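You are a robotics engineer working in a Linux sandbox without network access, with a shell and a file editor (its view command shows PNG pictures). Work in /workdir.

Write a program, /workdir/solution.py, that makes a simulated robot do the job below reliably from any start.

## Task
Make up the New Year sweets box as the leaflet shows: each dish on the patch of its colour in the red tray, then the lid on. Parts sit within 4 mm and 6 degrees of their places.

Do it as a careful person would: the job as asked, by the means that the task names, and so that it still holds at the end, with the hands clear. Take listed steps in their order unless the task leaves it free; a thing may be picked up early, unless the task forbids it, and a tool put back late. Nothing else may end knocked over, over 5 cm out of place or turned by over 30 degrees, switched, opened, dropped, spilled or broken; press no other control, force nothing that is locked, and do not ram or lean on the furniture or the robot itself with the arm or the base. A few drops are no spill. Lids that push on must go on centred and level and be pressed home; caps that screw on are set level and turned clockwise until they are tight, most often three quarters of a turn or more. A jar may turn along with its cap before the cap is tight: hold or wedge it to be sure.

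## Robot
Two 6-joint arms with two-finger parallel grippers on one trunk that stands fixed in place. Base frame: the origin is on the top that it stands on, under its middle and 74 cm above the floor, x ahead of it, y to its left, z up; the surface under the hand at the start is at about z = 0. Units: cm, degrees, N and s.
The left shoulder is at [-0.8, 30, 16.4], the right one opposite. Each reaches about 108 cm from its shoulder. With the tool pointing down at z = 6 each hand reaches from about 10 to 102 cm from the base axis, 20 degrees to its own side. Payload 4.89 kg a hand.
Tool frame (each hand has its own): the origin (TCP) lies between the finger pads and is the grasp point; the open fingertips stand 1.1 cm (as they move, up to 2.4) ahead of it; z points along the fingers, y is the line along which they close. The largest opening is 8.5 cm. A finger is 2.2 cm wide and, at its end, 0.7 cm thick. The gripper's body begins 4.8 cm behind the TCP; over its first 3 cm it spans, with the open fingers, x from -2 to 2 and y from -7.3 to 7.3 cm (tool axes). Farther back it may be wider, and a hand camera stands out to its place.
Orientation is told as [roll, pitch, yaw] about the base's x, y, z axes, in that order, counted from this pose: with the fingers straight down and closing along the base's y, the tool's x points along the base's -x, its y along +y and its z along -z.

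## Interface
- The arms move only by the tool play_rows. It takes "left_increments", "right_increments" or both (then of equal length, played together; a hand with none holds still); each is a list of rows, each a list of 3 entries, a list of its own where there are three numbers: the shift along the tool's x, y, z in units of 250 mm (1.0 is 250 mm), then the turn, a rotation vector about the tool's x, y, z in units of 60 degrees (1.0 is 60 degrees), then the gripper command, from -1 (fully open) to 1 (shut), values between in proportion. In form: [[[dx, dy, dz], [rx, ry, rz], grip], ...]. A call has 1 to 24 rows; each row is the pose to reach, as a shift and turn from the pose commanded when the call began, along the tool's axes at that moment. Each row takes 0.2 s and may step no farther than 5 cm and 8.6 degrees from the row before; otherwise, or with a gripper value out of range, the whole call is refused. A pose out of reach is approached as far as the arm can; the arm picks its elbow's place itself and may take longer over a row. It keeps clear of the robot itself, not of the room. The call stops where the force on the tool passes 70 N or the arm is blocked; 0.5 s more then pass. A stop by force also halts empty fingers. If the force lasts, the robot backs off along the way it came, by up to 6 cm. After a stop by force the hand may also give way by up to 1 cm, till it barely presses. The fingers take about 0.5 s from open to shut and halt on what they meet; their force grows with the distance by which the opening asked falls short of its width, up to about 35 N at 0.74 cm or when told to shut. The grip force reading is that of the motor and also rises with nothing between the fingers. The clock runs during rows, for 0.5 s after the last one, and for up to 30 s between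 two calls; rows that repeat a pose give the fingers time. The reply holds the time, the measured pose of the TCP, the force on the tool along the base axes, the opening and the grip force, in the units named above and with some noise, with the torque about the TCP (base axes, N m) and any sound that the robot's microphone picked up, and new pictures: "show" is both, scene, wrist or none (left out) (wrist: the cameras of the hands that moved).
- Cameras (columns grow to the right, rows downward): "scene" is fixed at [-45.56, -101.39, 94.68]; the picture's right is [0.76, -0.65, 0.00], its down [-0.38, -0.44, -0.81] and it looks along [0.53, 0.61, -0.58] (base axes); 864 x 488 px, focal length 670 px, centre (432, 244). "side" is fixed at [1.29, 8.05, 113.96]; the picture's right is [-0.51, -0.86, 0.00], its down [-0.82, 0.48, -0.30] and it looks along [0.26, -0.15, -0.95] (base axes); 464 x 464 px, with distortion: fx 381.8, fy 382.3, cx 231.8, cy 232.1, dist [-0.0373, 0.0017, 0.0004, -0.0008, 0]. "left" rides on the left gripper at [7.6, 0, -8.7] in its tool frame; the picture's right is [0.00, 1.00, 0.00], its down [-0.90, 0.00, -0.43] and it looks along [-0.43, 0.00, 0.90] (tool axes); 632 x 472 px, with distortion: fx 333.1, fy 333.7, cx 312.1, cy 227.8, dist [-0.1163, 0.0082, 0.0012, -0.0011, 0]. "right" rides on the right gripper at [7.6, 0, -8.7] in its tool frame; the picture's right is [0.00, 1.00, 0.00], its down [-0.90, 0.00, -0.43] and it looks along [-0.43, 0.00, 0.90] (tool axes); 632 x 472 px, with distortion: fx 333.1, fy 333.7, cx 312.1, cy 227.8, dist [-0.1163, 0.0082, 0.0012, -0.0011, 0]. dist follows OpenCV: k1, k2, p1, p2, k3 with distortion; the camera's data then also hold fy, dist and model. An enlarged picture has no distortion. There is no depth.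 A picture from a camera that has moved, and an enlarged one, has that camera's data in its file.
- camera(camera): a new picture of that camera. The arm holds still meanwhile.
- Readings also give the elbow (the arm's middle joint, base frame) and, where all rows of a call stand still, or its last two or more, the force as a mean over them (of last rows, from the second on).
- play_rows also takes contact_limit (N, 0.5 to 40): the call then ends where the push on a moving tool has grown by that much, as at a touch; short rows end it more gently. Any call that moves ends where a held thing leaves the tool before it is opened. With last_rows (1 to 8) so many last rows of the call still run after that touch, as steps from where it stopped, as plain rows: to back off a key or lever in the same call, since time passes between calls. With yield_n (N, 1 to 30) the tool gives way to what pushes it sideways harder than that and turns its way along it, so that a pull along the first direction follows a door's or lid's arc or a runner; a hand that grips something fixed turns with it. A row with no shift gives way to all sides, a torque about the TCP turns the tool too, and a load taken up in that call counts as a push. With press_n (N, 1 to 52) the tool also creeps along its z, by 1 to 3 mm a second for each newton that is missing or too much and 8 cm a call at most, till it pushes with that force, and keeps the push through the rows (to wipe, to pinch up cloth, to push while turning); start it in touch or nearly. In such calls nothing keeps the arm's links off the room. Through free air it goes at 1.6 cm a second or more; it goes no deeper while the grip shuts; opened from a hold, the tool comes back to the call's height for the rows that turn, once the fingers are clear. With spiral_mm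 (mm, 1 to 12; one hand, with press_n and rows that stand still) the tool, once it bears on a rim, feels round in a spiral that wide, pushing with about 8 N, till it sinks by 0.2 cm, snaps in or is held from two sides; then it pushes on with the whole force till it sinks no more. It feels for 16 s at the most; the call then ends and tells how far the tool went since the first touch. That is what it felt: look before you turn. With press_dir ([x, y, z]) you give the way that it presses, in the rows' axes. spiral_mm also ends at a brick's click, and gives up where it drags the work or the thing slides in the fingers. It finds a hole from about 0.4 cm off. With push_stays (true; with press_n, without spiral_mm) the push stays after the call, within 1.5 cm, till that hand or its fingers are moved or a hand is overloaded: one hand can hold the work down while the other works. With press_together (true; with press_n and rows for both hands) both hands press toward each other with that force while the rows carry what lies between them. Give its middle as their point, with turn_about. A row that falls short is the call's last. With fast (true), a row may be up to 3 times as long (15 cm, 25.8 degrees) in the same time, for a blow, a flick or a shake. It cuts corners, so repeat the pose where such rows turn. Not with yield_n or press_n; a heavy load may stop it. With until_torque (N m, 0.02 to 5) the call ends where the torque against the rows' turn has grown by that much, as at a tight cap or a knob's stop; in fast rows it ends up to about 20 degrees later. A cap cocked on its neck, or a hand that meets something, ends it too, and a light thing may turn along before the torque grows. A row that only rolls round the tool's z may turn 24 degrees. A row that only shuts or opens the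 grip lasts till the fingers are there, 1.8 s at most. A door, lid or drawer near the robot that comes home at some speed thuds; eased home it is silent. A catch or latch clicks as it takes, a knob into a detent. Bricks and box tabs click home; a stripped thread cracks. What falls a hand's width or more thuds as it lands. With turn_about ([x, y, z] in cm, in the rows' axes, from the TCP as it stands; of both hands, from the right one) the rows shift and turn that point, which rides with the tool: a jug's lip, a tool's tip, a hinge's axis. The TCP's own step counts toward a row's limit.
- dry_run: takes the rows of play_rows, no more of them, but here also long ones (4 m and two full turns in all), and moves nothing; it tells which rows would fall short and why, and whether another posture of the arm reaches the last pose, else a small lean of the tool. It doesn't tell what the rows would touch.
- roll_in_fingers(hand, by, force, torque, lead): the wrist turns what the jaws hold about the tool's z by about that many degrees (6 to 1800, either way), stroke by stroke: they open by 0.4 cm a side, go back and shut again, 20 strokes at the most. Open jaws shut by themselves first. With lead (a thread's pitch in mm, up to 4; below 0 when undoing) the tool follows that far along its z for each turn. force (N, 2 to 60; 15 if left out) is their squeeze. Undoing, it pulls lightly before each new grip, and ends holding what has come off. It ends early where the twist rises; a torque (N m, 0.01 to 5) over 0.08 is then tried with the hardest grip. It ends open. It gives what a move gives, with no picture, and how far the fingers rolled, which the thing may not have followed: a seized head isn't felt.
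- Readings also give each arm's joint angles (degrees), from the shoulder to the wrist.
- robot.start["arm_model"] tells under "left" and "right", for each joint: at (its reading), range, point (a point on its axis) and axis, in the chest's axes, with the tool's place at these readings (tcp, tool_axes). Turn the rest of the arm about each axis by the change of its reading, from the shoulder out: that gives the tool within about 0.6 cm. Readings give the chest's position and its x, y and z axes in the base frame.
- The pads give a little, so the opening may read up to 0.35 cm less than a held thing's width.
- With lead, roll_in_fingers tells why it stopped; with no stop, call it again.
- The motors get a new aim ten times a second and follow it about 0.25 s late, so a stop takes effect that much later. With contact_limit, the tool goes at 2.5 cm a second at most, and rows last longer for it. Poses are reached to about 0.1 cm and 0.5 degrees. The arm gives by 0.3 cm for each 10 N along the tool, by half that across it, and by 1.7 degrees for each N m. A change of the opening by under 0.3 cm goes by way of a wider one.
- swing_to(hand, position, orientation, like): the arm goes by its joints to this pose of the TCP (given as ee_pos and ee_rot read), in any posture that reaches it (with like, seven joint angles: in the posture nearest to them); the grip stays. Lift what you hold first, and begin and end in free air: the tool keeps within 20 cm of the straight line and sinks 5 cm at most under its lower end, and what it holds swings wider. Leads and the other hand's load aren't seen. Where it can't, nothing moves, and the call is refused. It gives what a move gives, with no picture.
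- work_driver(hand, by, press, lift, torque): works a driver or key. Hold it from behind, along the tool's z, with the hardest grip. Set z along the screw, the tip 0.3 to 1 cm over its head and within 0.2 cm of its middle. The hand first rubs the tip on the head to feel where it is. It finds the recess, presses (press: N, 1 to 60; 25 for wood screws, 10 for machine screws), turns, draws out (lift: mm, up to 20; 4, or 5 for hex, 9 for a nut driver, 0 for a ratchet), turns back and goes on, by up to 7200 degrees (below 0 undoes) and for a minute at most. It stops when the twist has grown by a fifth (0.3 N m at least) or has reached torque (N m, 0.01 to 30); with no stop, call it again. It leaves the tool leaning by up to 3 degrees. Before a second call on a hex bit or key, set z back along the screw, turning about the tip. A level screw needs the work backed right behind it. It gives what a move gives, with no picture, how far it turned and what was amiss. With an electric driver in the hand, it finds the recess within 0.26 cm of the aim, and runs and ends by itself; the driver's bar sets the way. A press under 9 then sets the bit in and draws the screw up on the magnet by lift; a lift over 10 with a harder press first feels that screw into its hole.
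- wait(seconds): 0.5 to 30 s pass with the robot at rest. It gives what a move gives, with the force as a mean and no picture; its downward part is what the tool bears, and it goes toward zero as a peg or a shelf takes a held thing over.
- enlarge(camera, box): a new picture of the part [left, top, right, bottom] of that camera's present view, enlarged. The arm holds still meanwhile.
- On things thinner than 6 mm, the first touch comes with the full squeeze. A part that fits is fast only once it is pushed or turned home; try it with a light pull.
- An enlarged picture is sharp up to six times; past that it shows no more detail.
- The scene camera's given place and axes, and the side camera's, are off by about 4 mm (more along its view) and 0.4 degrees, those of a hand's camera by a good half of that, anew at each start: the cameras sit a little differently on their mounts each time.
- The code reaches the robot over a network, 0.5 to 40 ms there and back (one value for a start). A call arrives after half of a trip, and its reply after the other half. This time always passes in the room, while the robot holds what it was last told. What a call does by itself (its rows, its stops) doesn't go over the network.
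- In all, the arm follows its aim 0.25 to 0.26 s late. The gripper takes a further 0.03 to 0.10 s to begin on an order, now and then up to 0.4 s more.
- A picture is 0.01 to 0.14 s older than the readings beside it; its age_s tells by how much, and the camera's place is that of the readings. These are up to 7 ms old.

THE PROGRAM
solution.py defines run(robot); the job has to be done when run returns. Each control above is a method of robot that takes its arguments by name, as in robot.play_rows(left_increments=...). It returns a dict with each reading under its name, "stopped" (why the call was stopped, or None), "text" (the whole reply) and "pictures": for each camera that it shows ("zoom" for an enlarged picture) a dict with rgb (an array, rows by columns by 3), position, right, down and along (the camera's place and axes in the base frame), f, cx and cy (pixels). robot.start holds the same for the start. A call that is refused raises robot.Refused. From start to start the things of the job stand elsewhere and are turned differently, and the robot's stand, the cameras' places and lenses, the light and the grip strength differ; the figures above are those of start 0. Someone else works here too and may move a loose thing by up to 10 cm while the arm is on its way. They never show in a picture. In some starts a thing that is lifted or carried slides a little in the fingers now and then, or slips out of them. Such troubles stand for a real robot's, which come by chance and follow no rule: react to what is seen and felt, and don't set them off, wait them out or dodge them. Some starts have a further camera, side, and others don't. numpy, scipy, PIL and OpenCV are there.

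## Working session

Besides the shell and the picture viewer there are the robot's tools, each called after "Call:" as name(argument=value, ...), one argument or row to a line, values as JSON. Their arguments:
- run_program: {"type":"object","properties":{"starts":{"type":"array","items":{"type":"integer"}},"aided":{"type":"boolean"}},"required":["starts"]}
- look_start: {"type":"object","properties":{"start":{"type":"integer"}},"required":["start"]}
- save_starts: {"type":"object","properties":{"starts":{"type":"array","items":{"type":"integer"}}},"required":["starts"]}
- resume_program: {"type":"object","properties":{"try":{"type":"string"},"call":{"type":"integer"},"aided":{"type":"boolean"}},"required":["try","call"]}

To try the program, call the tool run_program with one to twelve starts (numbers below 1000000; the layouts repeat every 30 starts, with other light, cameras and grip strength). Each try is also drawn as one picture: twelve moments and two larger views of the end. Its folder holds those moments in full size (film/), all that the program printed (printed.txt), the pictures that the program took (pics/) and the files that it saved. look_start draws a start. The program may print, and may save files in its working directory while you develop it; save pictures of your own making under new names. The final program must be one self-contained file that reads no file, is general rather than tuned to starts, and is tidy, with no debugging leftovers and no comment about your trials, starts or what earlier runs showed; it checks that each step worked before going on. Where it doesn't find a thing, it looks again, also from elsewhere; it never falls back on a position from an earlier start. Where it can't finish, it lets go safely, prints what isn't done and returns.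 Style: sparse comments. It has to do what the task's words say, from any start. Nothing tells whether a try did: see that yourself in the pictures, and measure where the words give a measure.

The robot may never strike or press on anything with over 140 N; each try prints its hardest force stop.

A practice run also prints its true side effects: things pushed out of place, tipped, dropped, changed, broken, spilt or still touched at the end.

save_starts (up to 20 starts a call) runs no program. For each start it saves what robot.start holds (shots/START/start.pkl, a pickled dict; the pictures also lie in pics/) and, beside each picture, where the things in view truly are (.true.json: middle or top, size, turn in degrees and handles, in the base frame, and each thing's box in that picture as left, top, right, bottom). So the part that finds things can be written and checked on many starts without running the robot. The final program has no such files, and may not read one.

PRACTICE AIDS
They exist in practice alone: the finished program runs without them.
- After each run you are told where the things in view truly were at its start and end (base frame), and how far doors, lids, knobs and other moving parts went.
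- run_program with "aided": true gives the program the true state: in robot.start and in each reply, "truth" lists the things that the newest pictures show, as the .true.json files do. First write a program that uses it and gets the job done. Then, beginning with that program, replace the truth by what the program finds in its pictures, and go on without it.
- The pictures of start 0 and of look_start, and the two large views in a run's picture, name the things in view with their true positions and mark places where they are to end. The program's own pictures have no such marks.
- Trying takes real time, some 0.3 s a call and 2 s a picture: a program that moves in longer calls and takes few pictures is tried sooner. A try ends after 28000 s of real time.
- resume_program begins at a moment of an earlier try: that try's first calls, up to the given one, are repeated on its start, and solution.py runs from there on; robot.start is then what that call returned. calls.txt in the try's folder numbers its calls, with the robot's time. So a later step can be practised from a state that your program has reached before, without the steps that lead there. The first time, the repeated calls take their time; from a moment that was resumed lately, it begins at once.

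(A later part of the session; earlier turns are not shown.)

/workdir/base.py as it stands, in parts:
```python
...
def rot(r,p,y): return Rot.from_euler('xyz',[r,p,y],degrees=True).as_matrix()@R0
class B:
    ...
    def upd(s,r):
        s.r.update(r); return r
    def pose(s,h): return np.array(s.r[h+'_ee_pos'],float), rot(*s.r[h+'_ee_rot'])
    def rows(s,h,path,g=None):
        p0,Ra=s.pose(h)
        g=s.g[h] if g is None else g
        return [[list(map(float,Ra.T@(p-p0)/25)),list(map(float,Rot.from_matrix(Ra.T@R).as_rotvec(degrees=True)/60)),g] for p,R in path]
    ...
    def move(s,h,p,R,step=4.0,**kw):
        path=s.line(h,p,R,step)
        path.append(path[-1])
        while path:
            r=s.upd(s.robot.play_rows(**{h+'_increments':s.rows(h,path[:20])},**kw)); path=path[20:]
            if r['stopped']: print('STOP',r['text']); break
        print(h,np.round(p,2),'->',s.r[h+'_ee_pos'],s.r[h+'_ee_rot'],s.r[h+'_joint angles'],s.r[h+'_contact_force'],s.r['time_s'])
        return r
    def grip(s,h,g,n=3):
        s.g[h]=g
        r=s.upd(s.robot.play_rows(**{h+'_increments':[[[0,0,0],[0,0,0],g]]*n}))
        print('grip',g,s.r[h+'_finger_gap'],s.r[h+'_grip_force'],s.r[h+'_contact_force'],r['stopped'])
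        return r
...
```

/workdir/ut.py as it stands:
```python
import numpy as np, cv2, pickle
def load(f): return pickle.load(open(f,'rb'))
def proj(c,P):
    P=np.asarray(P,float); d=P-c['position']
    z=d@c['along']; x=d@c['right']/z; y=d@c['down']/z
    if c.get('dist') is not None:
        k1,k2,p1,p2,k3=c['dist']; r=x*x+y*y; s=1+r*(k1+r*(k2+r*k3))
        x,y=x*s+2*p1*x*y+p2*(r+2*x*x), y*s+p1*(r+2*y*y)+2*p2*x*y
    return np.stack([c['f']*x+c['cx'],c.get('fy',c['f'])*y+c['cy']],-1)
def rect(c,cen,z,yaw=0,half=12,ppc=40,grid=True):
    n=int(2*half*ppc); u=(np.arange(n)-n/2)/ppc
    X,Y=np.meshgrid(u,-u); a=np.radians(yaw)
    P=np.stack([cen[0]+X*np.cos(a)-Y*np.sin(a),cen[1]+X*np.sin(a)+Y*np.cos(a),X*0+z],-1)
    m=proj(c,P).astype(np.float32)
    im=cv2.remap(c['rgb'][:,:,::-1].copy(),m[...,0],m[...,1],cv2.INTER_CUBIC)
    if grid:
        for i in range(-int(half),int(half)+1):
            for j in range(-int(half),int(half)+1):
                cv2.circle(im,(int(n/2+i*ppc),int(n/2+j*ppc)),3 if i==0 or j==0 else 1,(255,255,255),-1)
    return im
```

View /workdir/pics/v.png

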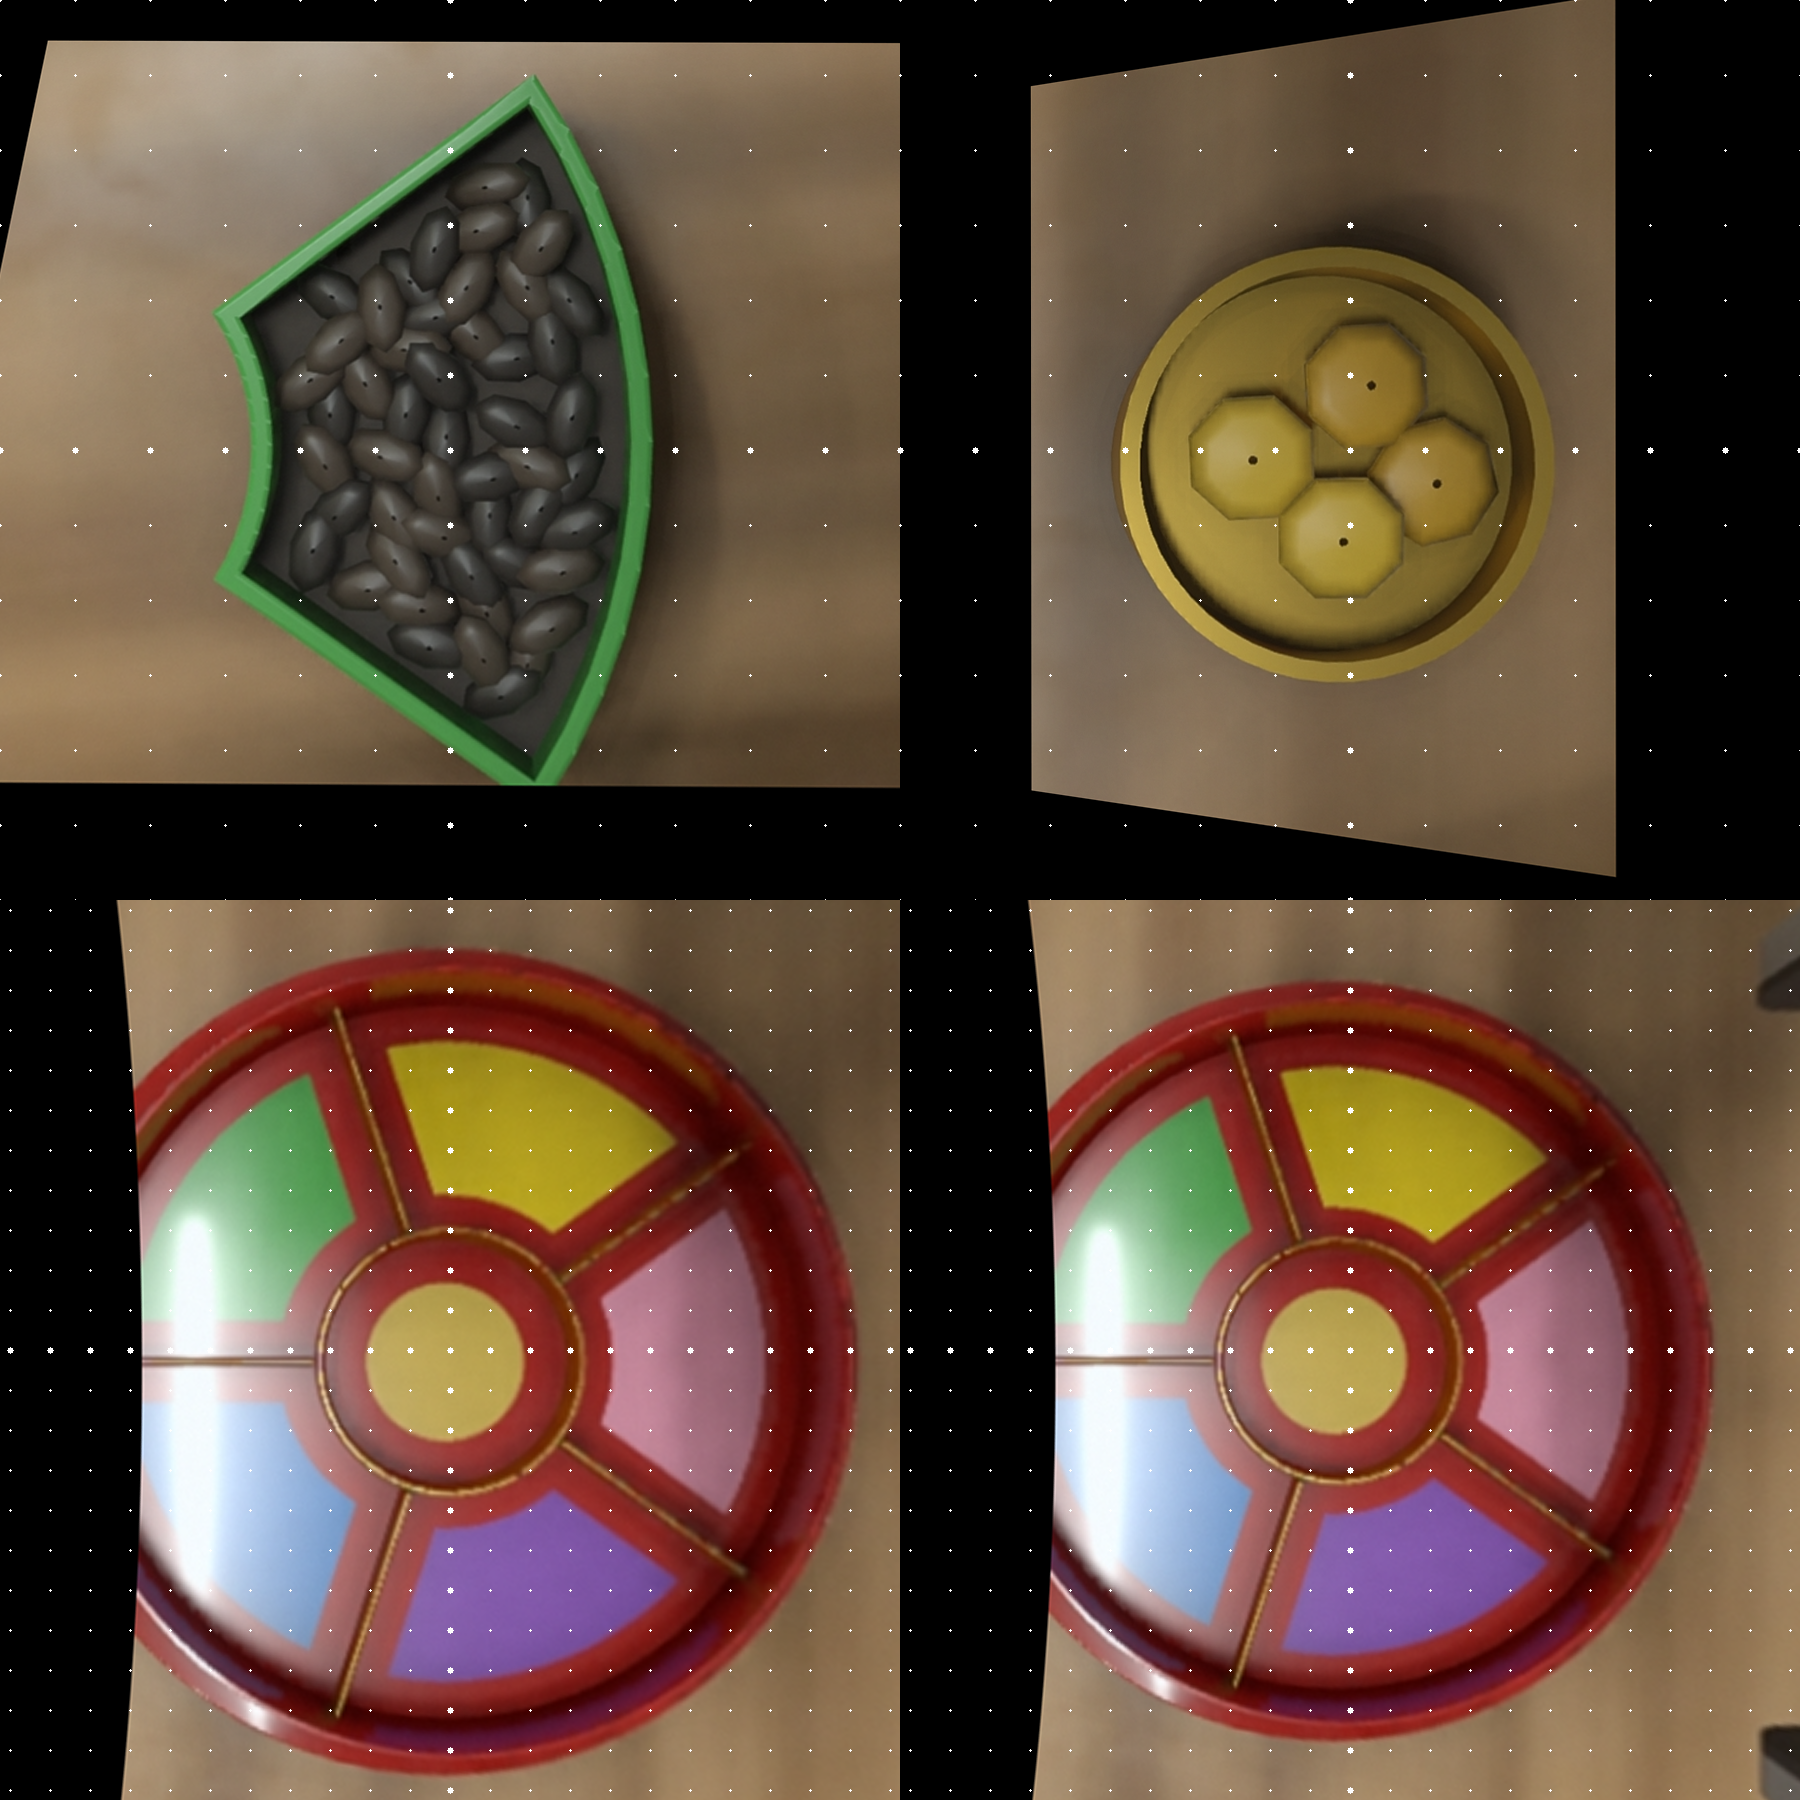

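```bash
cd /workdir
cat > lay2.py <<'E'
import pickle,json,glob,numpy as np
L={}
for s in range(30):
    th={}
    for f in glob.glob(f'shots/{s}/pics/*.true.json'):
        for t in json.load(open(f))['things']: th[t['name']]=t
    L[s]=th
if __name__=='__main__':
  for s,th in L.items():
    for n,t in th.items():
        if 'dish' not in n: continue
        p=np.array(t['centre'][:2]); sg=np.sign(p[1])
        v=p-[6,42*sg]; d=np.linalg.norm(v); far=np.linalg.norm(p-[6,-42*sg])
        psi=((t['yaw']-np.degrees(np.arctan2(v[1],v[0])))*sg+90)%180-90
        if d<23.5 or np.linalg.norm(p)<16: print(s,n[:6],p,t['yaw'],'near %.1f far %.1f psi %.0f mast %.1f'%(d,far,psi,np.linalg.norm(p)))
  gaps=[]
  for s,th in L.items():
    ds=[(n,np.array(t['centre'][:2])) for n,t in th.items() if 'dish' in n]
    gaps.append(min((round(float(np.linalg.norm(a[1]-b[1])),1),s,a[0][:5],b[0][:5]) for i,a in enumerate(ds) for b in ds[:i]))
  print(sorted(gaps)[:8])
E
python3 lay2.py
```

```text
0 yellow [22.3 25.6] -102.0 near 23.1 far 69.5 psi -57 mast 34.0
0 blue p [ 20.6 -30.6] -98.0 near 18.5 far 74.1 psi -44 mast 36.9
0 purple [11.8  6.2] -99.0 near 36.3 far 48.5 psi -18 mast 13.3
1 yellow [11.2 26.7] -122.0 near 16.2 far 68.9 psi -51 mast 29.0
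1 blue p [ 25.1 -40.4] 104.0 near 19.2 far 84.6 psi 81 mast 47.6
2 yellow [20.  34.6] -70.0 near 15.8 far 77.9 psi -42 mast 40.0
2 blue p [ 23.7 -27.9] -95.0 near 22.6 far 72.1 psi -46 mast 36.6
2 round  [ 7.6 13.5] 74.0 near 28.5 far 55.5 psi -19 mast 15.5
3 yellow [22.7 32.5] -99.0 near 19.2 far 76.3 psi -69 mast 39.6
3 blue p [ 19.4 -27.6] -101.0 near 19.7 far 70.9 psi -32 mast 33.7
4 pink p [ 10.  -21.8] -11.0 near 20.6 far 63.9 psi 90 mast 24.0
4 purple [17.5 26.7] -49.0 near 19.1 far 69.7 psi 4 mast 31.9
5 yellow [21.1 37.3] 130.0 near 15.8 far 80.7 psi -33 mast 42.9
5 blue p [ 18.6 -28.8] 55.0 near 18.2 far 71.9 psi -9 mast 34.3
6 pink p [11.2  1.8] -37.0 near 40.5 far 44.1 psi 46 mast 11.3
6 yellow [23.7 49.1] -156.0 near 19.1 far 92.8 psi 2 mast 54.5
6 purple [18.  29.5] -4.0 near 17.3 far 72.5 psi 42 mast 34.6
7 yellow [23.1 27.4] -23.0 near 22.5 far 71.5 psi 17 mast 35.8
7 blue p [ 23.6 -33.3] 103.0 near 19.6 far 77.3 psi -77 mast 40.8
7 purple [21.2 47.2] 71.0 near 16.1 far 90.5 psi 52 mast 51.7
8 pink p [ 12.5 -25.1] -16.0 near 18.1 far 67.4 psi 85 mast 28.0
8 blue p [ 19.9 -42.9] -172.0 near 13.9 far 86.0 psi -12 mast 47.3
9 blue p [ 21.8 -35.2] 129.0 near 17.2 far 78.8 psi 74 mast 41.4
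10 purple [13.6 29.1] -150.0 near 15.0 far 71.5 psi 89 mast 32.1
11 blue p [ 15.  -28.7] -56.0 near 16.1 far 71.3 psi -68 mast 32.4
11 purple [ 6.2 24.8] -173.0 near 17.2 far 66.8 psi -84 mast 25.6
12 blue p [ 12.1 -24.5] 112.0 near 18.5 far 66.8 psi -41 mast 27.3
13 yellow [19.9 35.7] 3.0 near 15.3 far 78.9 psi 27 mast 40.9
13 blue p [ 22.2 -33.6] -110.0 near 18.2 far 77.3 psi -43 mast 40.3
14 blue p [ 20.6 -30.6] 80.0 near 18.5 far 74.1 psi -42 mast 36.9
14 purple [ 7.7 21.5] 153.0 near 20.6 far 63.5 psi 58 mast 22.8
15 pink p [12.6 -3.8] -163.0 near 38.8 far 46.3 psi 63 mast 13.2
15 yellow [28.5 45.5] -124.0 near 22.8 far 90.3 psi 47 mast 53.7
15 blue p [ 20.3 -27. ] 43.0 near 20.7 far 70.5 psi 3 mast 33.8
16 yellow [ 8.1 22.5] -21.0 near 19.6 far 64.5 psi 63 mast 23.9
16 blue p [ 21.8 -28.4] 164.0 near 20.8 far 72.2 psi 57 mast 35.8
17 yellow [24.6 51.4] 65.0 near 20.8 far 95.2 psi 38 mast 57.0
17 blue p [ 16.9 -21.9] 144.0 near 22.9 far 64.8 psi -82 mast 27.7
18 pink p [ 12.1 -10.4] -72.0 near 32.2 far 52.8 psi -29 mast 16.0
18 yellow [21.6 35.7] 91.0 near 16.8 far 79.3 psi -67 mast 41.7
18 blue p [ 17.  -22.9] 16.0 near 22.0 far 65.8 psi 44 mast 28.5
18 purple [16.7 21.5] -115.0 near 23.1 far 64.4 psi -53 mast 27.2
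19 pink p [ -0.4 -13.4] 86.0 near 29.3 far 55.8 psi 17 mast 13.4
19 yellow [22.6 45.3] -139.0 near 16.9 far 88.9 psi 30 mast 50.6
19 blue p [ 15.1 -21. ] 94.0 near 22.9 far 63.7 psi -27 mast 25.9
19 purple [ 2.4 19.9] -157.0 near 22.4 far 62.0 psi -58 mast 20.0
19 round  [18.7 27.6] 132.0 near 19.2 far 70.7 psi 1 mast 33.3
21 yellow [22.7 38.3] 113.0 near 17.1 far 82.0 psi -55 mast 44.5
21 blue p [ 19.4 -34.6] -156.0 near 15.3 far 77.8 psi 5 mast 39.7
22 yellow [26.9 43.1] 34.0 near 20.9 far 87.6 psi 31 mast 50.8
22 blue p [ 23.6 -43.4] 178.0 near 17.7 far 87.2 psi -3 mast 49.4
23 blue p [ 14.2 -27.5] -122.0 near 16.7 far 70.0 psi 3 mast 30.9
24 pink p [10.9 -8.5] 9.0 near 33.9 far 50.7 psi 73 mast 13.8
24 blue p [ 11.3 -26.7] -128.0 near 16.2 far 68.9 psi 19 mast 29.0
24 purple [11.8  8.8] -158.0 near 33.7 far 51.1 psi -78 mast 14.7
25 yellow [23. 47.] -8.0 near 17.7 far 90.6 psi -24 mast 52.3
25 blue p [ 11.5 -27.9] 12.0 near 15.1 far 70.1 psi 57 mast 30.2
25 purple [22.8 30.7] -58.0 near 20.2 far 74.6 psi -24 mast 38.2
26 yellow [ 9. 25.] -24.0 near 17.3 far 67.1 psi 56 mast 26.6
26 blue p [ 22.1 -37.1] 22.0 near 16.8 far 80.7 psi -5 mast 43.2
27 blue p [ 20.4 -36.3] -12.0 near 15.5 far 79.6 psi 34 mast 41.6
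27 round  [20.9 34. ] -114.0 near 16.9 far 77.4 psi -86 mast 39.9
28 blue p [ 18.2 -27.4] 147.0 near 19.0 far 70.5 psi 83 mast 32.9
28 purple [27.3 37.1] 53.0 near 21.9 far 81.9 psi 66 mast 46.1
29 yellow [23.6 42.8] 62.0 near 17.6 far 86.6 psi 59 mast 48.9
29 blue p [ 18.3 -29.4] -160.0 near 17.6 far 72.5 psi 26 mast 34.6
[(9.8, 3, 'purpl', 'yello'), (10.7, 27, 'round', 'purpl'), (10.9, 2, 'purpl', 'green'), (11.0, 14, 'round', 'yello'), (11.2, 26, 'round', 'green'), (11.4, 15, 'round', 'yello'), (12.1, 12, 'round', 'green'), (12.5, 5, 'blue ', 'pink ')]
```

```bash
cd /workdir; python3 -c "
import cv2,numpy as np
a=[cv2.imread(f'shots/{n}/pics/000_scene.png') for n in (2,7,19,25)]
cv2.imwrite('pics/v.png',np.vstack([np.hstack(a[:2]),np.hstack(a[2:])]))"
```

```text
(no output)
```

View /workdir/pics/v.png

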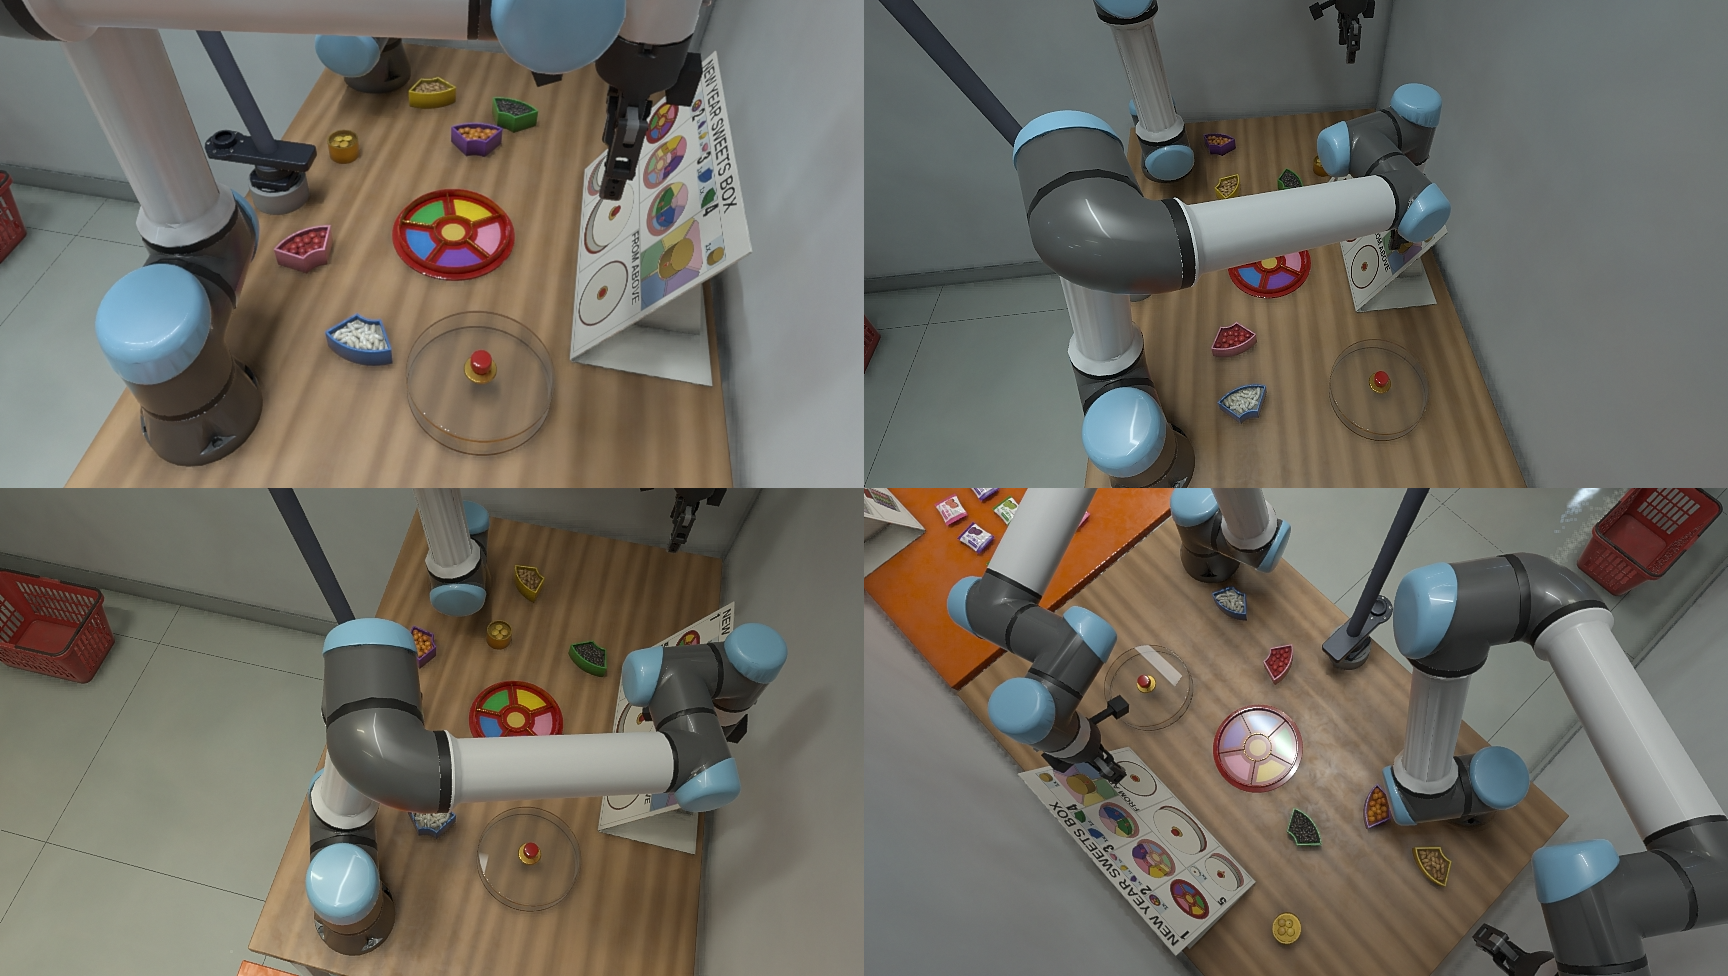

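```bash
cd /workdir; cat > e3.py <<'E'
import time
def run(robot):
    b=B(robot)
    for h in('left','right'):
        p,R=b.pose(h); b.move(h,[p[0],p[1],38],R)
    b.move('right',[45,-50,38],rot(0,0,0))
    b.move('left',[42,25,22],rot(0,0,0))
    for k in range(6):
        b.upd(robot.play_rows(left_increments=[[[0,0,0],[0,0,0],-1]]*2)); print('still',b.r['left_ee_pos'],b.r['left_ee_rot'])
    for t in ([0,0,10],[0,0,14],[0,0,3],[5,0,3],[7,0,3],[9,0,3],[-5,0,20],[-10,0,30],[0,8,3],[0,10,3],[0,12,3]):
        for yaw in (0,-90,-170):
            t=np.array(t,float)
            r=robot.dry_run(left_increments=b.rows('left',[(np.array([25,0,25]),rot(0,0,yaw/2)),(t+[10,0,10],rot(0,0,yaw)),(t,rot(0,0,yaw))]))
            print(t,yaw,r['text'][:260])
    rng=np.random.default_rng(0); out=[]; t0=time.time()
    for k in range(900):
        d=rng.uniform(13,26); be=np.radians(rng.uniform(-70,20))
        p=np.array([6+d*np.cos(be),42+d*np.sin(be),3.5])
        la=be+np.radians(rng.uniform(-120,120)); tilt=np.radians(rng.uniform(0,55))
        T=Rot.from_rotvec(np.array([-np.sin(la),np.cos(la),0])*tilt).as_matrix()
        yaw=np.degrees(be)+40+rng.uniform(-150,150)
        R=T@rot(0,0,yaw)
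        far=np.array([6+35*np.cos(be),42+35*np.sin(be),15])
        r=robot.dry_run(left_increments=b.rows('left',[(far,rot(0,0,yaw/2)),(far,R),(p,R)],-0.65))
        out.append((p,R,r['text']))
    print(time.time()-t0)
    pickle.dump(out,open('dry.pkl','wb'))
E
cat base.py e3.py > solution.py
```

```text
(no output)
```

Call:
run_program(
  starts=[3],
)

```text
start 3: the program ran to its end; ended at 49 s after 943 calls; force stops 0; side effects: none; picture: runs/008_start3/film.png
truly, at the start (base frame, cm): pink petal dish middle [26.8, -16.4, 1.9], turned -170.0 degrees; yellow petal dish middle [22.7, 32.5, 1.9], turned -99.0 degrees; green petal dish middle [41.7, 22.6, 1.9], turned 83.0 degrees; blue petal dish middle [19.4, -27.6, 1.9], turned -101.0 degrees; purple petal dish middle [24.3, 22.8, 1.9], turned -101.0 degrees; round centre dish middle [56.1, 30.9, 1.9], turned -161.0 degrees; gift tray lid middle [42.5, -24.0, 3.6], turned -90.0 degrees; leaflet middle [62.4, 2.0, 13.3], turned -90.0 degrees; round gift tray middle [32.0, 2.0, 1.1], turned -90.0 degrees
truly, at the end (base frame, cm): pink petal dish middle [26.8, -16.4, 1.9], turned -170.0 degrees; yellow petal dish middle [22.7, 32.5, 1.9], turned -99.0 degrees; green petal dish middle [41.7, 22.6, 1.9], turned 83.0 degrees; blue petal dish middle [19.4, -27.6, 1.9], turned -101.0 degrees; purple petal dish middle [24.3, 22.8, 1.9], turned -101.0 degrees; round centre dish middle [56.1, 30.9, 1.9], turned -161.0 degrees; gift tray lid middle [42.5, -24.0, 3.6], turned -90.0 degrees; leaflet middle [62.4, 2.0, 13.3], turned -90.0 degrees; round gift tray middle [32.0, 2.0, 1.1], turned -90.0 degrees
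e arm would meet the robot's body; short by 2.9 cm and 0.0 degrees; no clear posture reaches the last pose from here)
[9. 0. 3.] -170 every row is in reach
[-5.  0. 20.] 0 left hand would fall short: row 3 (row 3: the arm would meet the robot's body; short by 13.7 cm and 0.0 degrees; no clear posture reaches the last pose from here)
[-5.  0. 20.] -90 left hand would fall short: row 3 (row 3: the arm would meet the robot's body; short by 12.9 cm and 0.0 degrees; no clear posture reaches the last pose from here)
[-5.  0. 20.] -170 left hand would fall short: row 3 (row 3: the arm would meet the robot's body; short by 9.3 cm and 0.0 degrees; no clear posture reaches the last pose from here)
[-10.   0.  30.] 0 left hand would fall short: row 2, 3 (row 2: the arm would meet the robot's body; short by 3.1 cm and 0.0 degrees; no clear posture reaches the last pose from here; it does with the tool turned by [-21.0, -21.0, 0.0] degrees about the base axes)
[-10.   0.  30.] -90 left hand would fall short: row 2, 3 (row 2: the arm would meet the robot's body; short by 2.2 cm and 3.0 degrees; no clear posture reaches the last pose from here)
[-10.   0.  30.] -170 left hand would fall short: row 3 (row 3: the arm would meet the robot's body; short by 12.1 cm and 0.0 degrees; no clear posture reaches the last pose from here; it does with the tool turned by [-17.0, -25.0, 0.0] degrees about the base axes)
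[0. 8. 3.] 0 left hand would fall short: row 3 (row 3: the arm would meet the robot's body; short by 5.3 cm and 0.0 degrees; no clear posture reaches the last pose from here)
[0. 8. 3.] -90 every row is in reach
[0. 8. 3.] -170 left hand would fall short: row 3 (row 3: the arm would meet the robot's body; short by 4.5 cm and 0.0 degrees; no clear posture reaches the last pose from here)
[ 0. 10.  3.] 0 left hand would fall short: row 3 (row 3: the arm would meet the robot's body; short by 3.5 cm and 0.0 degrees; no clear posture reaches the last pose from here; it does with the tool turned by [-30.0, 0.0, 0.0] degrees about the base axes)
[ 0. 10.  3.] -90 every row is in reach
[ 0. 10.  3.] -170 left hand would fall short: row 3 (row 3: the arm would meet the robot's body; short by 3.2 cm and 0.0 degrees; no clear posture reaches the last pose from here; it does with the tool turned by [-30.0, -5.0, 0.0] degrees about the base axes)
[ 0. 12.  3.] 0 every row is in reach
[ 0. 12.  3.] -90 every row is in reach
[ 0. 12.  3.] -170 every row is in reach
254.85223484039307
```

```bash
cd /workdir; sed -e "s/left hand would fall short: //; s/the arm would meet the robot's body/BODY/; s/; no clear.*//" runs/008_start3/printed.txt | sed -n 4,28p | cut -c1-140; cat > kin.py <<'E'
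import numpy as np
def ik(p,R):
    z=R[:,2]; W=p-24.2*z; v=W[:2]-[6,42]; r=np.hypot(*v)
    if r<13.5: return None
    ph=np.arctan2(v[1],v[0])+np.arcsin(13.4/r)
    u=np.array([np.cos(ph),np.sin(ph),0]); l=np.array([u[1],-u[0],0])
    a=np.cross(l,z); a/=np.linalg.norm(a)
    P4=W-10*a; S=np.array([6,42,16.4]); al=(P4-S)@u; dz=P4[2]-16.4; D=np.hypot(al,dz)
    c=(42.5**2+D*D-39.2**2)/(2*42.5*D)
    if abs(c)>1: return None
    e=np.arctan2(dz,al)+np.arccos(c)
    E=S+42.5*(np.cos(e)*u+[0,0,np.sin(e)])
    el=180-np.degrees(np.arccos((42.5**2+39.2**2-D*D)/(2*42.5*39.2)))
    return dict(W=W,P4=P4,E=E,S=S,u=u,l=l,a=a,el=el,sh=90-np.degrees(e),r=r,ph=ph)
def sd(P,A,B):
    P=np.atleast_2d(P); d=B-A; t=np.clip((P-A)@d/(d@d),0,1)
    return np.linalg.norm(P-A-t[:,None]*d,axis=1)
E
cat > m2.py <<'E'
from kin import *
import pickle,re,collections
import matplotlib; matplotlib.use('Agg'); import matplotlib.pyplot as plt
out=pickle.load(open('runs/008_start3/dry.pkl','rb'))
print(collections.Counter(re.sub(r'; short by.*?degrees','',t).split('; it does')[0][:150] for _,_,t in out).most_common(12))
E
python3 m2.py
```

```text
left [42 25 22] -> [42.1, 24.31, 22.12] [0.0, -0.1, 0.0] [6.6, -13.0, 0.0, 120.1, 107.1, 90.0, 6.6] [0.2, -1.1, 0.8] 7.3
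still [42.12, 24.31, 22.13] [0.0, 0.0, 0.0]
still [42.12, 24.31, 22.13] [0.0, 0.0, 0.0]
still [42.12, 24.31, 22.13] [0.0, 0.0, 0.0]
still [42.12, 24.31, 22.13] [0.0, 0.0, 0.0]
still [42.12, 24.31, 22.13] [0.0, 0.0, 0.0]
still [42.12, 24.31, 22.13] [0.0, 0.0, 0.0]
[ 0.  0. 10.] 0 row 3 (row 3: BODY; short by 10.6 cm and 0.0 degrees
[ 0.  0. 10.] -90 row 3 (row 3: BODY; short by 9.9 cm and 0.0 degrees
[ 0.  0. 10.] -170 row 3 (row 3: BODY; short by 6.2 cm and 0.0 degrees
[ 0.  0. 14.] 0 row 3 (row 3: BODY; short by 9.6 cm and 0.0 degrees
[ 0.  0. 14.] -90 row 3 (row 3: BODY; short by 8.5 cm and 0.0 degrees
[ 0.  0. 14.] -170 row 3 (row 3: BODY; short by 5.2 cm and 0.0 degrees
[0. 0. 3.] 0 row 3 (row 3: BODY; short by 12.5 cm and 0.0 degrees
[0. 0. 3.] -90 row 3 (row 3: BODY; short by 11.7 cm and 0.0 degrees
[0. 0. 3.] -170 row 3 (row 3: BODY; short by 8.2 cm and 0.0 degrees
[5. 0. 3.] 0 row 3 (row 3: BODY; short by 6.9 cm and 0.0 degrees
[5. 0. 3.] -90 row 3 (row 3: BODY; short by 5.8 cm and 0.0 degrees
[5. 0. 3.] -170 row 3 (row 3: BODY; short by 2.6 cm and 0.0 degrees
[7. 0. 3.] 0 row 3 (row 3: BODY; short by 4.6 cm and 0.0 degrees
[7. 0. 3.] -90 row 3 (row 3: BODY; short by 4.4 cm and 0.0 degrees
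[7. 0. 3.] -170 row 3 (row 3: BODY; short by 0.3 cm and 0.0 degrees
[9. 0. 3.] 0 row 3 (row 3: BODY; short by 2.4 cm and 0.0 degrees
[9. 0. 3.] -90 row 3 (row 3: BODY; short by 2.9 cm and 0.0 degrees
[9. 0. 3.] -170 every row is in reachTraceback (most recent call last):
  File "/workdir/m2.py", line 3, in <module>
    import matplotlib; matplotlib.use('Agg'); import matplotlib.pyplot as plt
    ^^^^^^^^^^^^^^^^^
ModuleNotFoundError: No module named 'matplotlib'
```

```bash
cd /workdir; cat > m2.py <<'E'
from kin import *
import pickle,re,collections
out=pickle.load(open('runs/008_start3/dry.pkl','rb'))
for x in collections.Counter(re.sub(r'; short by.*?degrees','',t).split('; it does')[0][28:150] for _,_,t in out).most_common(12): print(x)
F=[];Y=[]
for p,R,t in out:
    ok=t.startswith('every')
    if not ok and not t.startswith('left hand would fall short: row 3 '): continue
    k=ik(p,R)
    if k is None: continue
    S,l,E,W,P4=k['S'],k['l'],k['E'],k['W'],k['P4']
    T=lambda *a: np.array([p+R@np.array(x) for x in a])
    groups={'body':T([0,0,-7],[0,0,-10],[0,0,-13],[0,0,-16],[0,0,-20]),'W':np.array([W]),'P4':np.array([P4+13.4*0*l,P4-6*l,P4-12.7*l]),'cam':T([7.6,0,-8.7]),'knuck':T([0,5,-5],[0,-5,-5],[0,5,-7],[0,-5,-7]),'tip':T([0,3.9,1],[0,-3.9,1])}
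    caps={'col':(np.array([6,42,0.]),S),'sh':(S,S+13.8*l),'up':(S+13.8*l,E+13.8*l)}
    F.append({g+'-'+c:sd(P,*AB).min() for g,P in groups.items() for c,AB in caps.items()}|{'el':180-k['el'],'r':k['r'],'Wz':W[2],'P4z':P4[2]}); Y.append(ok)
Y=np.array(Y); print(len(Y),Y.sum())
K=list(F[0]); A=np.array([[f[k] for k in K] for f in F])
mn=A[Y].min(0)
for i,k in enumerate(K): print('%-10s minOK %.1f  fails below %d'%(k,mn[i],(A[~Y,i]<mn[i]).sum()))
un=(~Y)&(A>=mn).all(1); print('unexplained',un.sum())
for a in A[un][:12]: print([(K[i],round(a[i]-mn[i],1)) for i in np.argsort(a-mn)[:4]])
E
python3 m2.py
```

```text
('', 390)
("row 3 (row 3: the arm would meet the robot's body; no clear posture reaches the last pose from here", 351)
("row 3 (row 3: the arm would meet the robot's body; no clear posture reaches the last pose from here)", 68)
("row 3 (row 3: the arm would meet the robot's body; another posture of the arm reaches the last pose)", 65)
('row 2, 3 (row 2: joint 6 at its end (1 is at the shoulder); another posture of the arm reaches the last pose)', 10)
('row 2, 3 (row 2: joint 6 at its end (1 is at the shoulder); no clear posture reaches the last pose from here', 10)
('row 3 (row 3: joint 6 at its end (1 is at the shoulder); another posture of the arm reaches the last pose)', 3)
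('row 3 (row 3: joint 6 at its end (1 is at the shoulder); no clear posture reaches the last pose from here', 2)
("row 2, 3 (row 2: the arm would meet the robot's body; no clear posture reaches the last pose from here", 1)
870 390
body-col   minOK 15.9  fails below 95
body-sh    minOK 14.2  fails below 224
body-up    minOK 14.2  fails below 218
W-col      minOK 24.8  fails below 333
W-sh       minOK 20.8  fails below 333
W-up       minOK 20.8  fails below 338
P4-col     minOK 15.1  fails below 373
P4-sh      minOK 15.1  fails below 373
P4-up      minOK 13.9  fails below 373
cam-col    minOK 10.9  fails below 57
cam-sh     minOK 8.6  fails below 99
cam-up     minOK 10.1  fails below 110
knuck-col  minOK 13.0  fails below 117
knuck-sh   minOK 10.9  fails below 184
knuck-up   minOK 10.9  fails below 170
tip-col    minOK 10.6  fails below 40
tip-sh     minOK 12.2  fails below 16
tip-up     minOK 12.4  fails below 21
el         minOK 20.8  fails below 373
r          minOK 23.0  fails below 335
Wz         minOK 17.4  fails below 0
P4z        minOK 19.4  fails below 9
unexplained 27
[('tip-up', np.float64(0.0)), ('tip-sh', np.float64(0.2)), ('knuck-sh', np.float64(0.6)), ('knuck-up', np.float64(0.6))]
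[('P4-up', np.float64(0.0)), ('P4-col', np.float64(0.0)), ('P4-sh', np.float64(0.0)), ('el', np.float64(0.1))]
[('Wz', np.float64(0.4)), ('P4z', np.float64(6.0)), ('tip-col', np.float64(14.2)), ('body-col', np.float64(15.2))]
[('knuck-sh', np.float64(0.5)), ('knuck-up', np.float64(0.5)), ('r', np.float64(1.0)), ('W-col', np.float64(1.2))]
[('knuck-sh', np.float64(0.2)), ('knuck-up', np.float64(0.2)), ('tip-up', np.float64(1.5)), ('tip-sh', np.float64(1.7))]
[('tip-col', np.float64(1.0)), ('knuck-col', np.float64(2.2)), ('Wz', np.float64(2.6)), ('tip-sh', np.float64(3.2))]
[('knuck-sh', np.float64(0.4)), ('knuck-up', np.float64(0.4)), ('body-sh', np.float64(1.9)), ('body-up', np.float64(1.9))]
[('P4-up', np.float64(3.4)), ('P4-col', np.float64(3.7)), ('P4-sh', np.float64(3.7)), ('W-col', np.float64(4.0))]
[('Wz', np.float64(0.5)), ('P4z', np.float64(4.6)), ('knuck-col', np.float64(5.3)), ('tip-col', np.float64(5.7))]
[('P4-up', np.float64(0.1)), ('P4-col', np.float64(0.1)), ('P4-sh', np.float64(0.1)), ('el', np.float64(0.2))]
[('Wz', np.float64(0.4)), ('P4z', np.float64(3.6)), ('knuck-col', np.float64(8.5)), ('P4-up', np.float64(8.6))]
[('knuck-sh', np.float64(0.8)), ('knuck-up', np.float64(0.8)), ('tip-up', np.float64(1.5)), ('tip-sh', np.float64(1.7))]
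```

```bash
cd /workdir; cat > m3.py <<'E'
from kin import *
from lay2 import L
from scipy.spatial.transform import Rotation as Rot
import pickle
R0=np.diag([-1.,1,-1])
def margin(p,R):
    k=ik(p,R)
    if k is None: return -9,None
    S,l,E=k['S'],k['l'],k['E']
    T=lambda *a: p+np.array(a)@R.T
    caps=[(S,S+13.8*l),(S+13.8*l,E+13.8*l)]
    col=(np.array([6,42,0.]),S)
    m={'el':(180-k['el']-21)/2}
    for n,P,a,b in (('body',T([0,0,-7],[0,0,-10],[0,0,-13],[0,0,-16]),14,14),('cam',T([7.6,0,-8.7]),10.1,10.5),('kn',T([0,5,-5],[0,-5,-5],[0,5,-7],[0,-5,-7]),11.7,12),('tip',T([0,3.9,1],[0,-3.9,1]),11,9.5)):
        m[n]=min(min(sd(P,*c).min() for c in caps)-a, sd(P,*col).min()-b)
    n=min(m,key=m.get)
    return m[n],n
if __name__=='__main__':
  out=pickle.load(open('runs/008_start3/dry.pkl','rb'))
  for p,R,t in out:
    if t.startswith('left hand would fall short: row 3 (row 3: the arm'):
        m,n=margin(p,R)
        if m>0:
            k=ik(p,R); print(round(m,1),n,'tilt %.0f'%np.degrees(np.arccos(-R[2,2])),'z.l %.2f z.u %.2f camz %.2f cam.a %.2f cam.l %.2f el %.0f'%(R[:,2]@k['l'],R[:,2]@k['u'],R[2,0],R[:,0]@k['a'],R[:,0]@k['l'],k['el']),t[75:100])
  res=[]
  for s,th in L.items():
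    for n,t in th.items():
        if 'petal' not in n: continue
        p=np.array(t['centre']); sg=np.sign(p[1]); p[1]*=sg; p[2]=3.3; yaw=t['yaw']*sg
        row=[]
        for lam in (0,6,12):
          best=None
          for tau in range(0,65,5):
            for sl in {lam,-lam}:
              for side in (0,180):
                for st in {tau,-tau}:
                    R=Rot.from_euler('z',yaw-90+side,degrees=True).as_matrix()@Rot.from_euler('yx',[st,sl],degrees=True).as_matrix()@R0
                    m,why=margin(p,R)
                    if m>0.3 and best is None: best=st
            if best is not None: break
          row.append(best)
        if row[0]!=0: res.append((abs(row[0] or 99),s,n[:5],row))
  print(len(res))
  for r in sorted(res,reverse=True)[:24]: print(r[1:])
  print([r[0] for r in sorted(res)])
E
python3 m3.py
```

```text
2.1 tip tilt 47 z.l -0.36 z.u -0.64 camz -0.08 cam.a -0.26 cam.l 0.90 el 145 dy; short by 0.5 cm and 0
6.2 kn tilt 54 z.l -0.66 z.u -0.46 camz 0.74 cam.a -0.44 cam.l -0.67 el 145 dy; short by 9.8 cm and 0
0.3 kn tilt 31 z.l -0.41 z.u -0.30 camz 0.31 cam.a 0.22 cam.l -0.89 el 157 dy; short by 1.4 cm and 0
0.0 el tilt 25 z.l -0.41 z.u -0.07 camz -0.19 cam.a -0.79 cam.l 0.56 el 159 dy; short by 0.4 cm and 0
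7.0 el tilt 54 z.l -0.72 z.u -0.36 camz -0.58 cam.a -0.07 cam.l 0.69 el 145 dy; short by 14.0 cm and 
0.5 tip tilt 47 z.l -0.33 z.u -0.66 camz -0.07 cam.a -0.23 cam.l 0.92 el 147 dy; short by 1.5 cm and 0
1.4 kn tilt 35 z.l -0.35 z.u -0.46 camz 0.40 cam.a -0.21 cam.l -0.92 el 153 dy; short by 1.2 cm and 0
1.1 tip tilt 47 z.l -0.37 z.u -0.63 camz 0.48 cam.a -0.33 cam.l -0.88 el 147 dy; short by 1.4 cm and 0
0.1 el tilt 46 z.l -0.69 z.u -0.19 camz -0.62 cam.a 0.80 cam.l 0.43 el 159 dy; short by 0.8 cm and 0
0.1 el tilt 6 z.l -0.03 z.u -0.09 camz 0.09 cam.a -1.00 cam.l 0.06 el 159 dy; short by 0.8 cm and 0
0.1 el tilt 53 z.l -0.76 z.u -0.25 camz -0.57 cam.a 0.96 cam.l 0.18 el 159 dy; short by 0.5 cm and 0
0.1 cam tilt 13 z.l -0.02 z.u -0.23 camz 0.23 cam.a -0.98 cam.l -0.18 el 157 dy; short by 1.1 cm and 0
0.8 tip tilt 51 z.l -0.22 z.u -0.75 camz 0.31 cam.a -0.55 cam.l 0.81 el 145 dy; short by 1.4 cm and 0
0.8 kn tilt 44 z.l -0.08 z.u -0.69 camz 0.52 cam.a -0.80 cam.l 0.59 el 150 dy; short by 0.6 cm and 0
0.7 kn tilt 35 z.l -0.09 z.u -0.57 camz -0.41 cam.a 0.79 cam.l -0.61 el 152 dy; short by 0.6 cm and 0
2.1 kn tilt 34 z.l -0.36 z.u -0.42 camz 0.46 cam.a -0.35 cam.l -0.87 el 153 dy; short by 0.4 cm and 0
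0.5 tip tilt 43 z.l -0.32 z.u -0.59 camz -0.07 cam.a -0.28 cam.l 0.91 el 149 dy; short by 2.1 cm and 0
0.9 tip tilt 38 z.l -0.36 z.u -0.49 camz 0.53 cam.a -0.51 cam.l -0.80 el 153 dy; short by 0.8 cm and 0
0.1 body tilt 37 z.l 0.02 z.u -0.59 camz -0.56 cam.a 0.93 cam.l -0.38 el 154 dy; short by 0.4 cm and 0
63
(26, 'blue ', [None, -60, -45])
(22, 'blue ', [None, -60, 10])
(21, 'blue ', [None, None, None])
(8, 'blue ', [None, None, None])
(23, 'blue ', [-60, 55, -45])
(6, 'yello', [-55, 45, 0])
(5, 'blue ', [-50, -20, 5])
(4, 'purpl', [50, 40, 0])
(24, 'blue ', [-45, 35, -25])
(15, 'blue ', [-45, -15, 0])
(13, 'yello', [40, 35, -25])
(29, 'blue ', [-35, 25, -10])
(27, 'blue ', [35, 30, -20])
(19, 'yello', [-35, 25, -15])
(5, 'yello', [-35, -25, -15])
(25, 'yello', [-30, -15, -10])
(2, 'yello', [-30, -20, -15])
(25, 'blue ', [25, 25, -20])
(10, 'purpl', [-25, -20, -25])
(7, 'purpl', [25, 20, -20])
(6, 'purpl', [25, 20, -10])
(29, 'yello', [20, 15, -10])
(26, 'yello', [20, 15, -15])
(22, 'yello', [20, 5, 0])
[5, 5, 5, 5, 5, 5, 5, 5, 10, 10, 10, 10, 10, 10, 10, 10, 10, 15, 15, 15, 15, 15, 15, 15, 15, 15, 15, 15, 15, 15, 15, 15, 15, 20, 20, 20, 20, 20, 20, 20, 20, 20, 25, 25, 25, 25, 30, 30, 35, 35, 35, 35, 40, 45, 45, 50, 50, 55, 60, 99, 99, 99, 99]
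```

```bash
cd /workdir
cat > e4.py <<'E'
def run(robot):
    b=B(robot); h='left'
    C=list(b.pose(h))
    def go(p,R,prof,tail=0,**kw):
        p=np.array(p,float); p0,Ra=C
        v=Rot.from_matrix(Ra.T@R).as_rotvec(degrees=True)
        rows=[[list(Ra.T@(p-p0)*s/25),list(v*s/60),b.g[h]] for s in list(prof)+[1]*tail]
        r=b.upd(robot.play_rows(left_increments=rows,**kw)); C[:]=[p,R]
        q,Q=b.pose(h)
        print(np.round(p,2),'err',np.round(q-p,2),np.round(Rot.from_matrix(Q@R.T).as_rotvec(degrees=True),1),r['time_s'],r['stopped'] or '')
        return r
    lin=lambda n: np.arange(1,n+1)/n
    def smooth(n):
        t=lin(n); return t**3*(10-15*t+6*t*t)
    R=rot(0,0,0)
    go([58,26,36],R,lin(5)); go([36,10,30],R,lin(10))
    for name,f in (('lin',lin(6)),('lin slow',lin(20)),('smooth',smooth(12)),('smooth slow',smooth(24))):
        print(name)
        for p,y in (([32,2,14],0),([40,14,16],20),([30,6,14],0),([36,10,30],0)): go(p,rot(0,0,y),f)
    go([32,2,14],R,smooth(12))
    print('small')
    for d in ([.1,0,0],[.1,0,0],[.1,0,0],[-.1,0,0],[-.1,0,0],[0,.1,0],[0,.1,0],[0,-.2,0],[0,0,0],[0,0,-1],[0,0,-1],[0,0,-1],[0,0,3]):
        go(C[0]+d,R,lin(3))
    print('contact')
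    for k in range(2):
        go(C[0]+[0,0,-5],R,lin(4),contact_limit=5); go(C[0]+[0,0,5],R,lin(4))
    go([17,8,14],R,smooth(12))
    for g in (-1,-0.6,-0.32,0.4,1):
        b.grip(h,g); go([17,8,3.2],R,smooth(10))
        r=go([17,8,0.5],R,lin(20),contact_limit=3)
        print(r['text'][:330].replace('\n',' | '))
        b.upd(robot.wait(seconds=0.5)); print(b.r['left_ee_pos'],b.r['left_mean force'])
        C[0]=b.pose(h)[0]
        go([17,8,5],R,smooth(6))
E
cat base.py e4.py > solution.py
```

```text
(no output)
```

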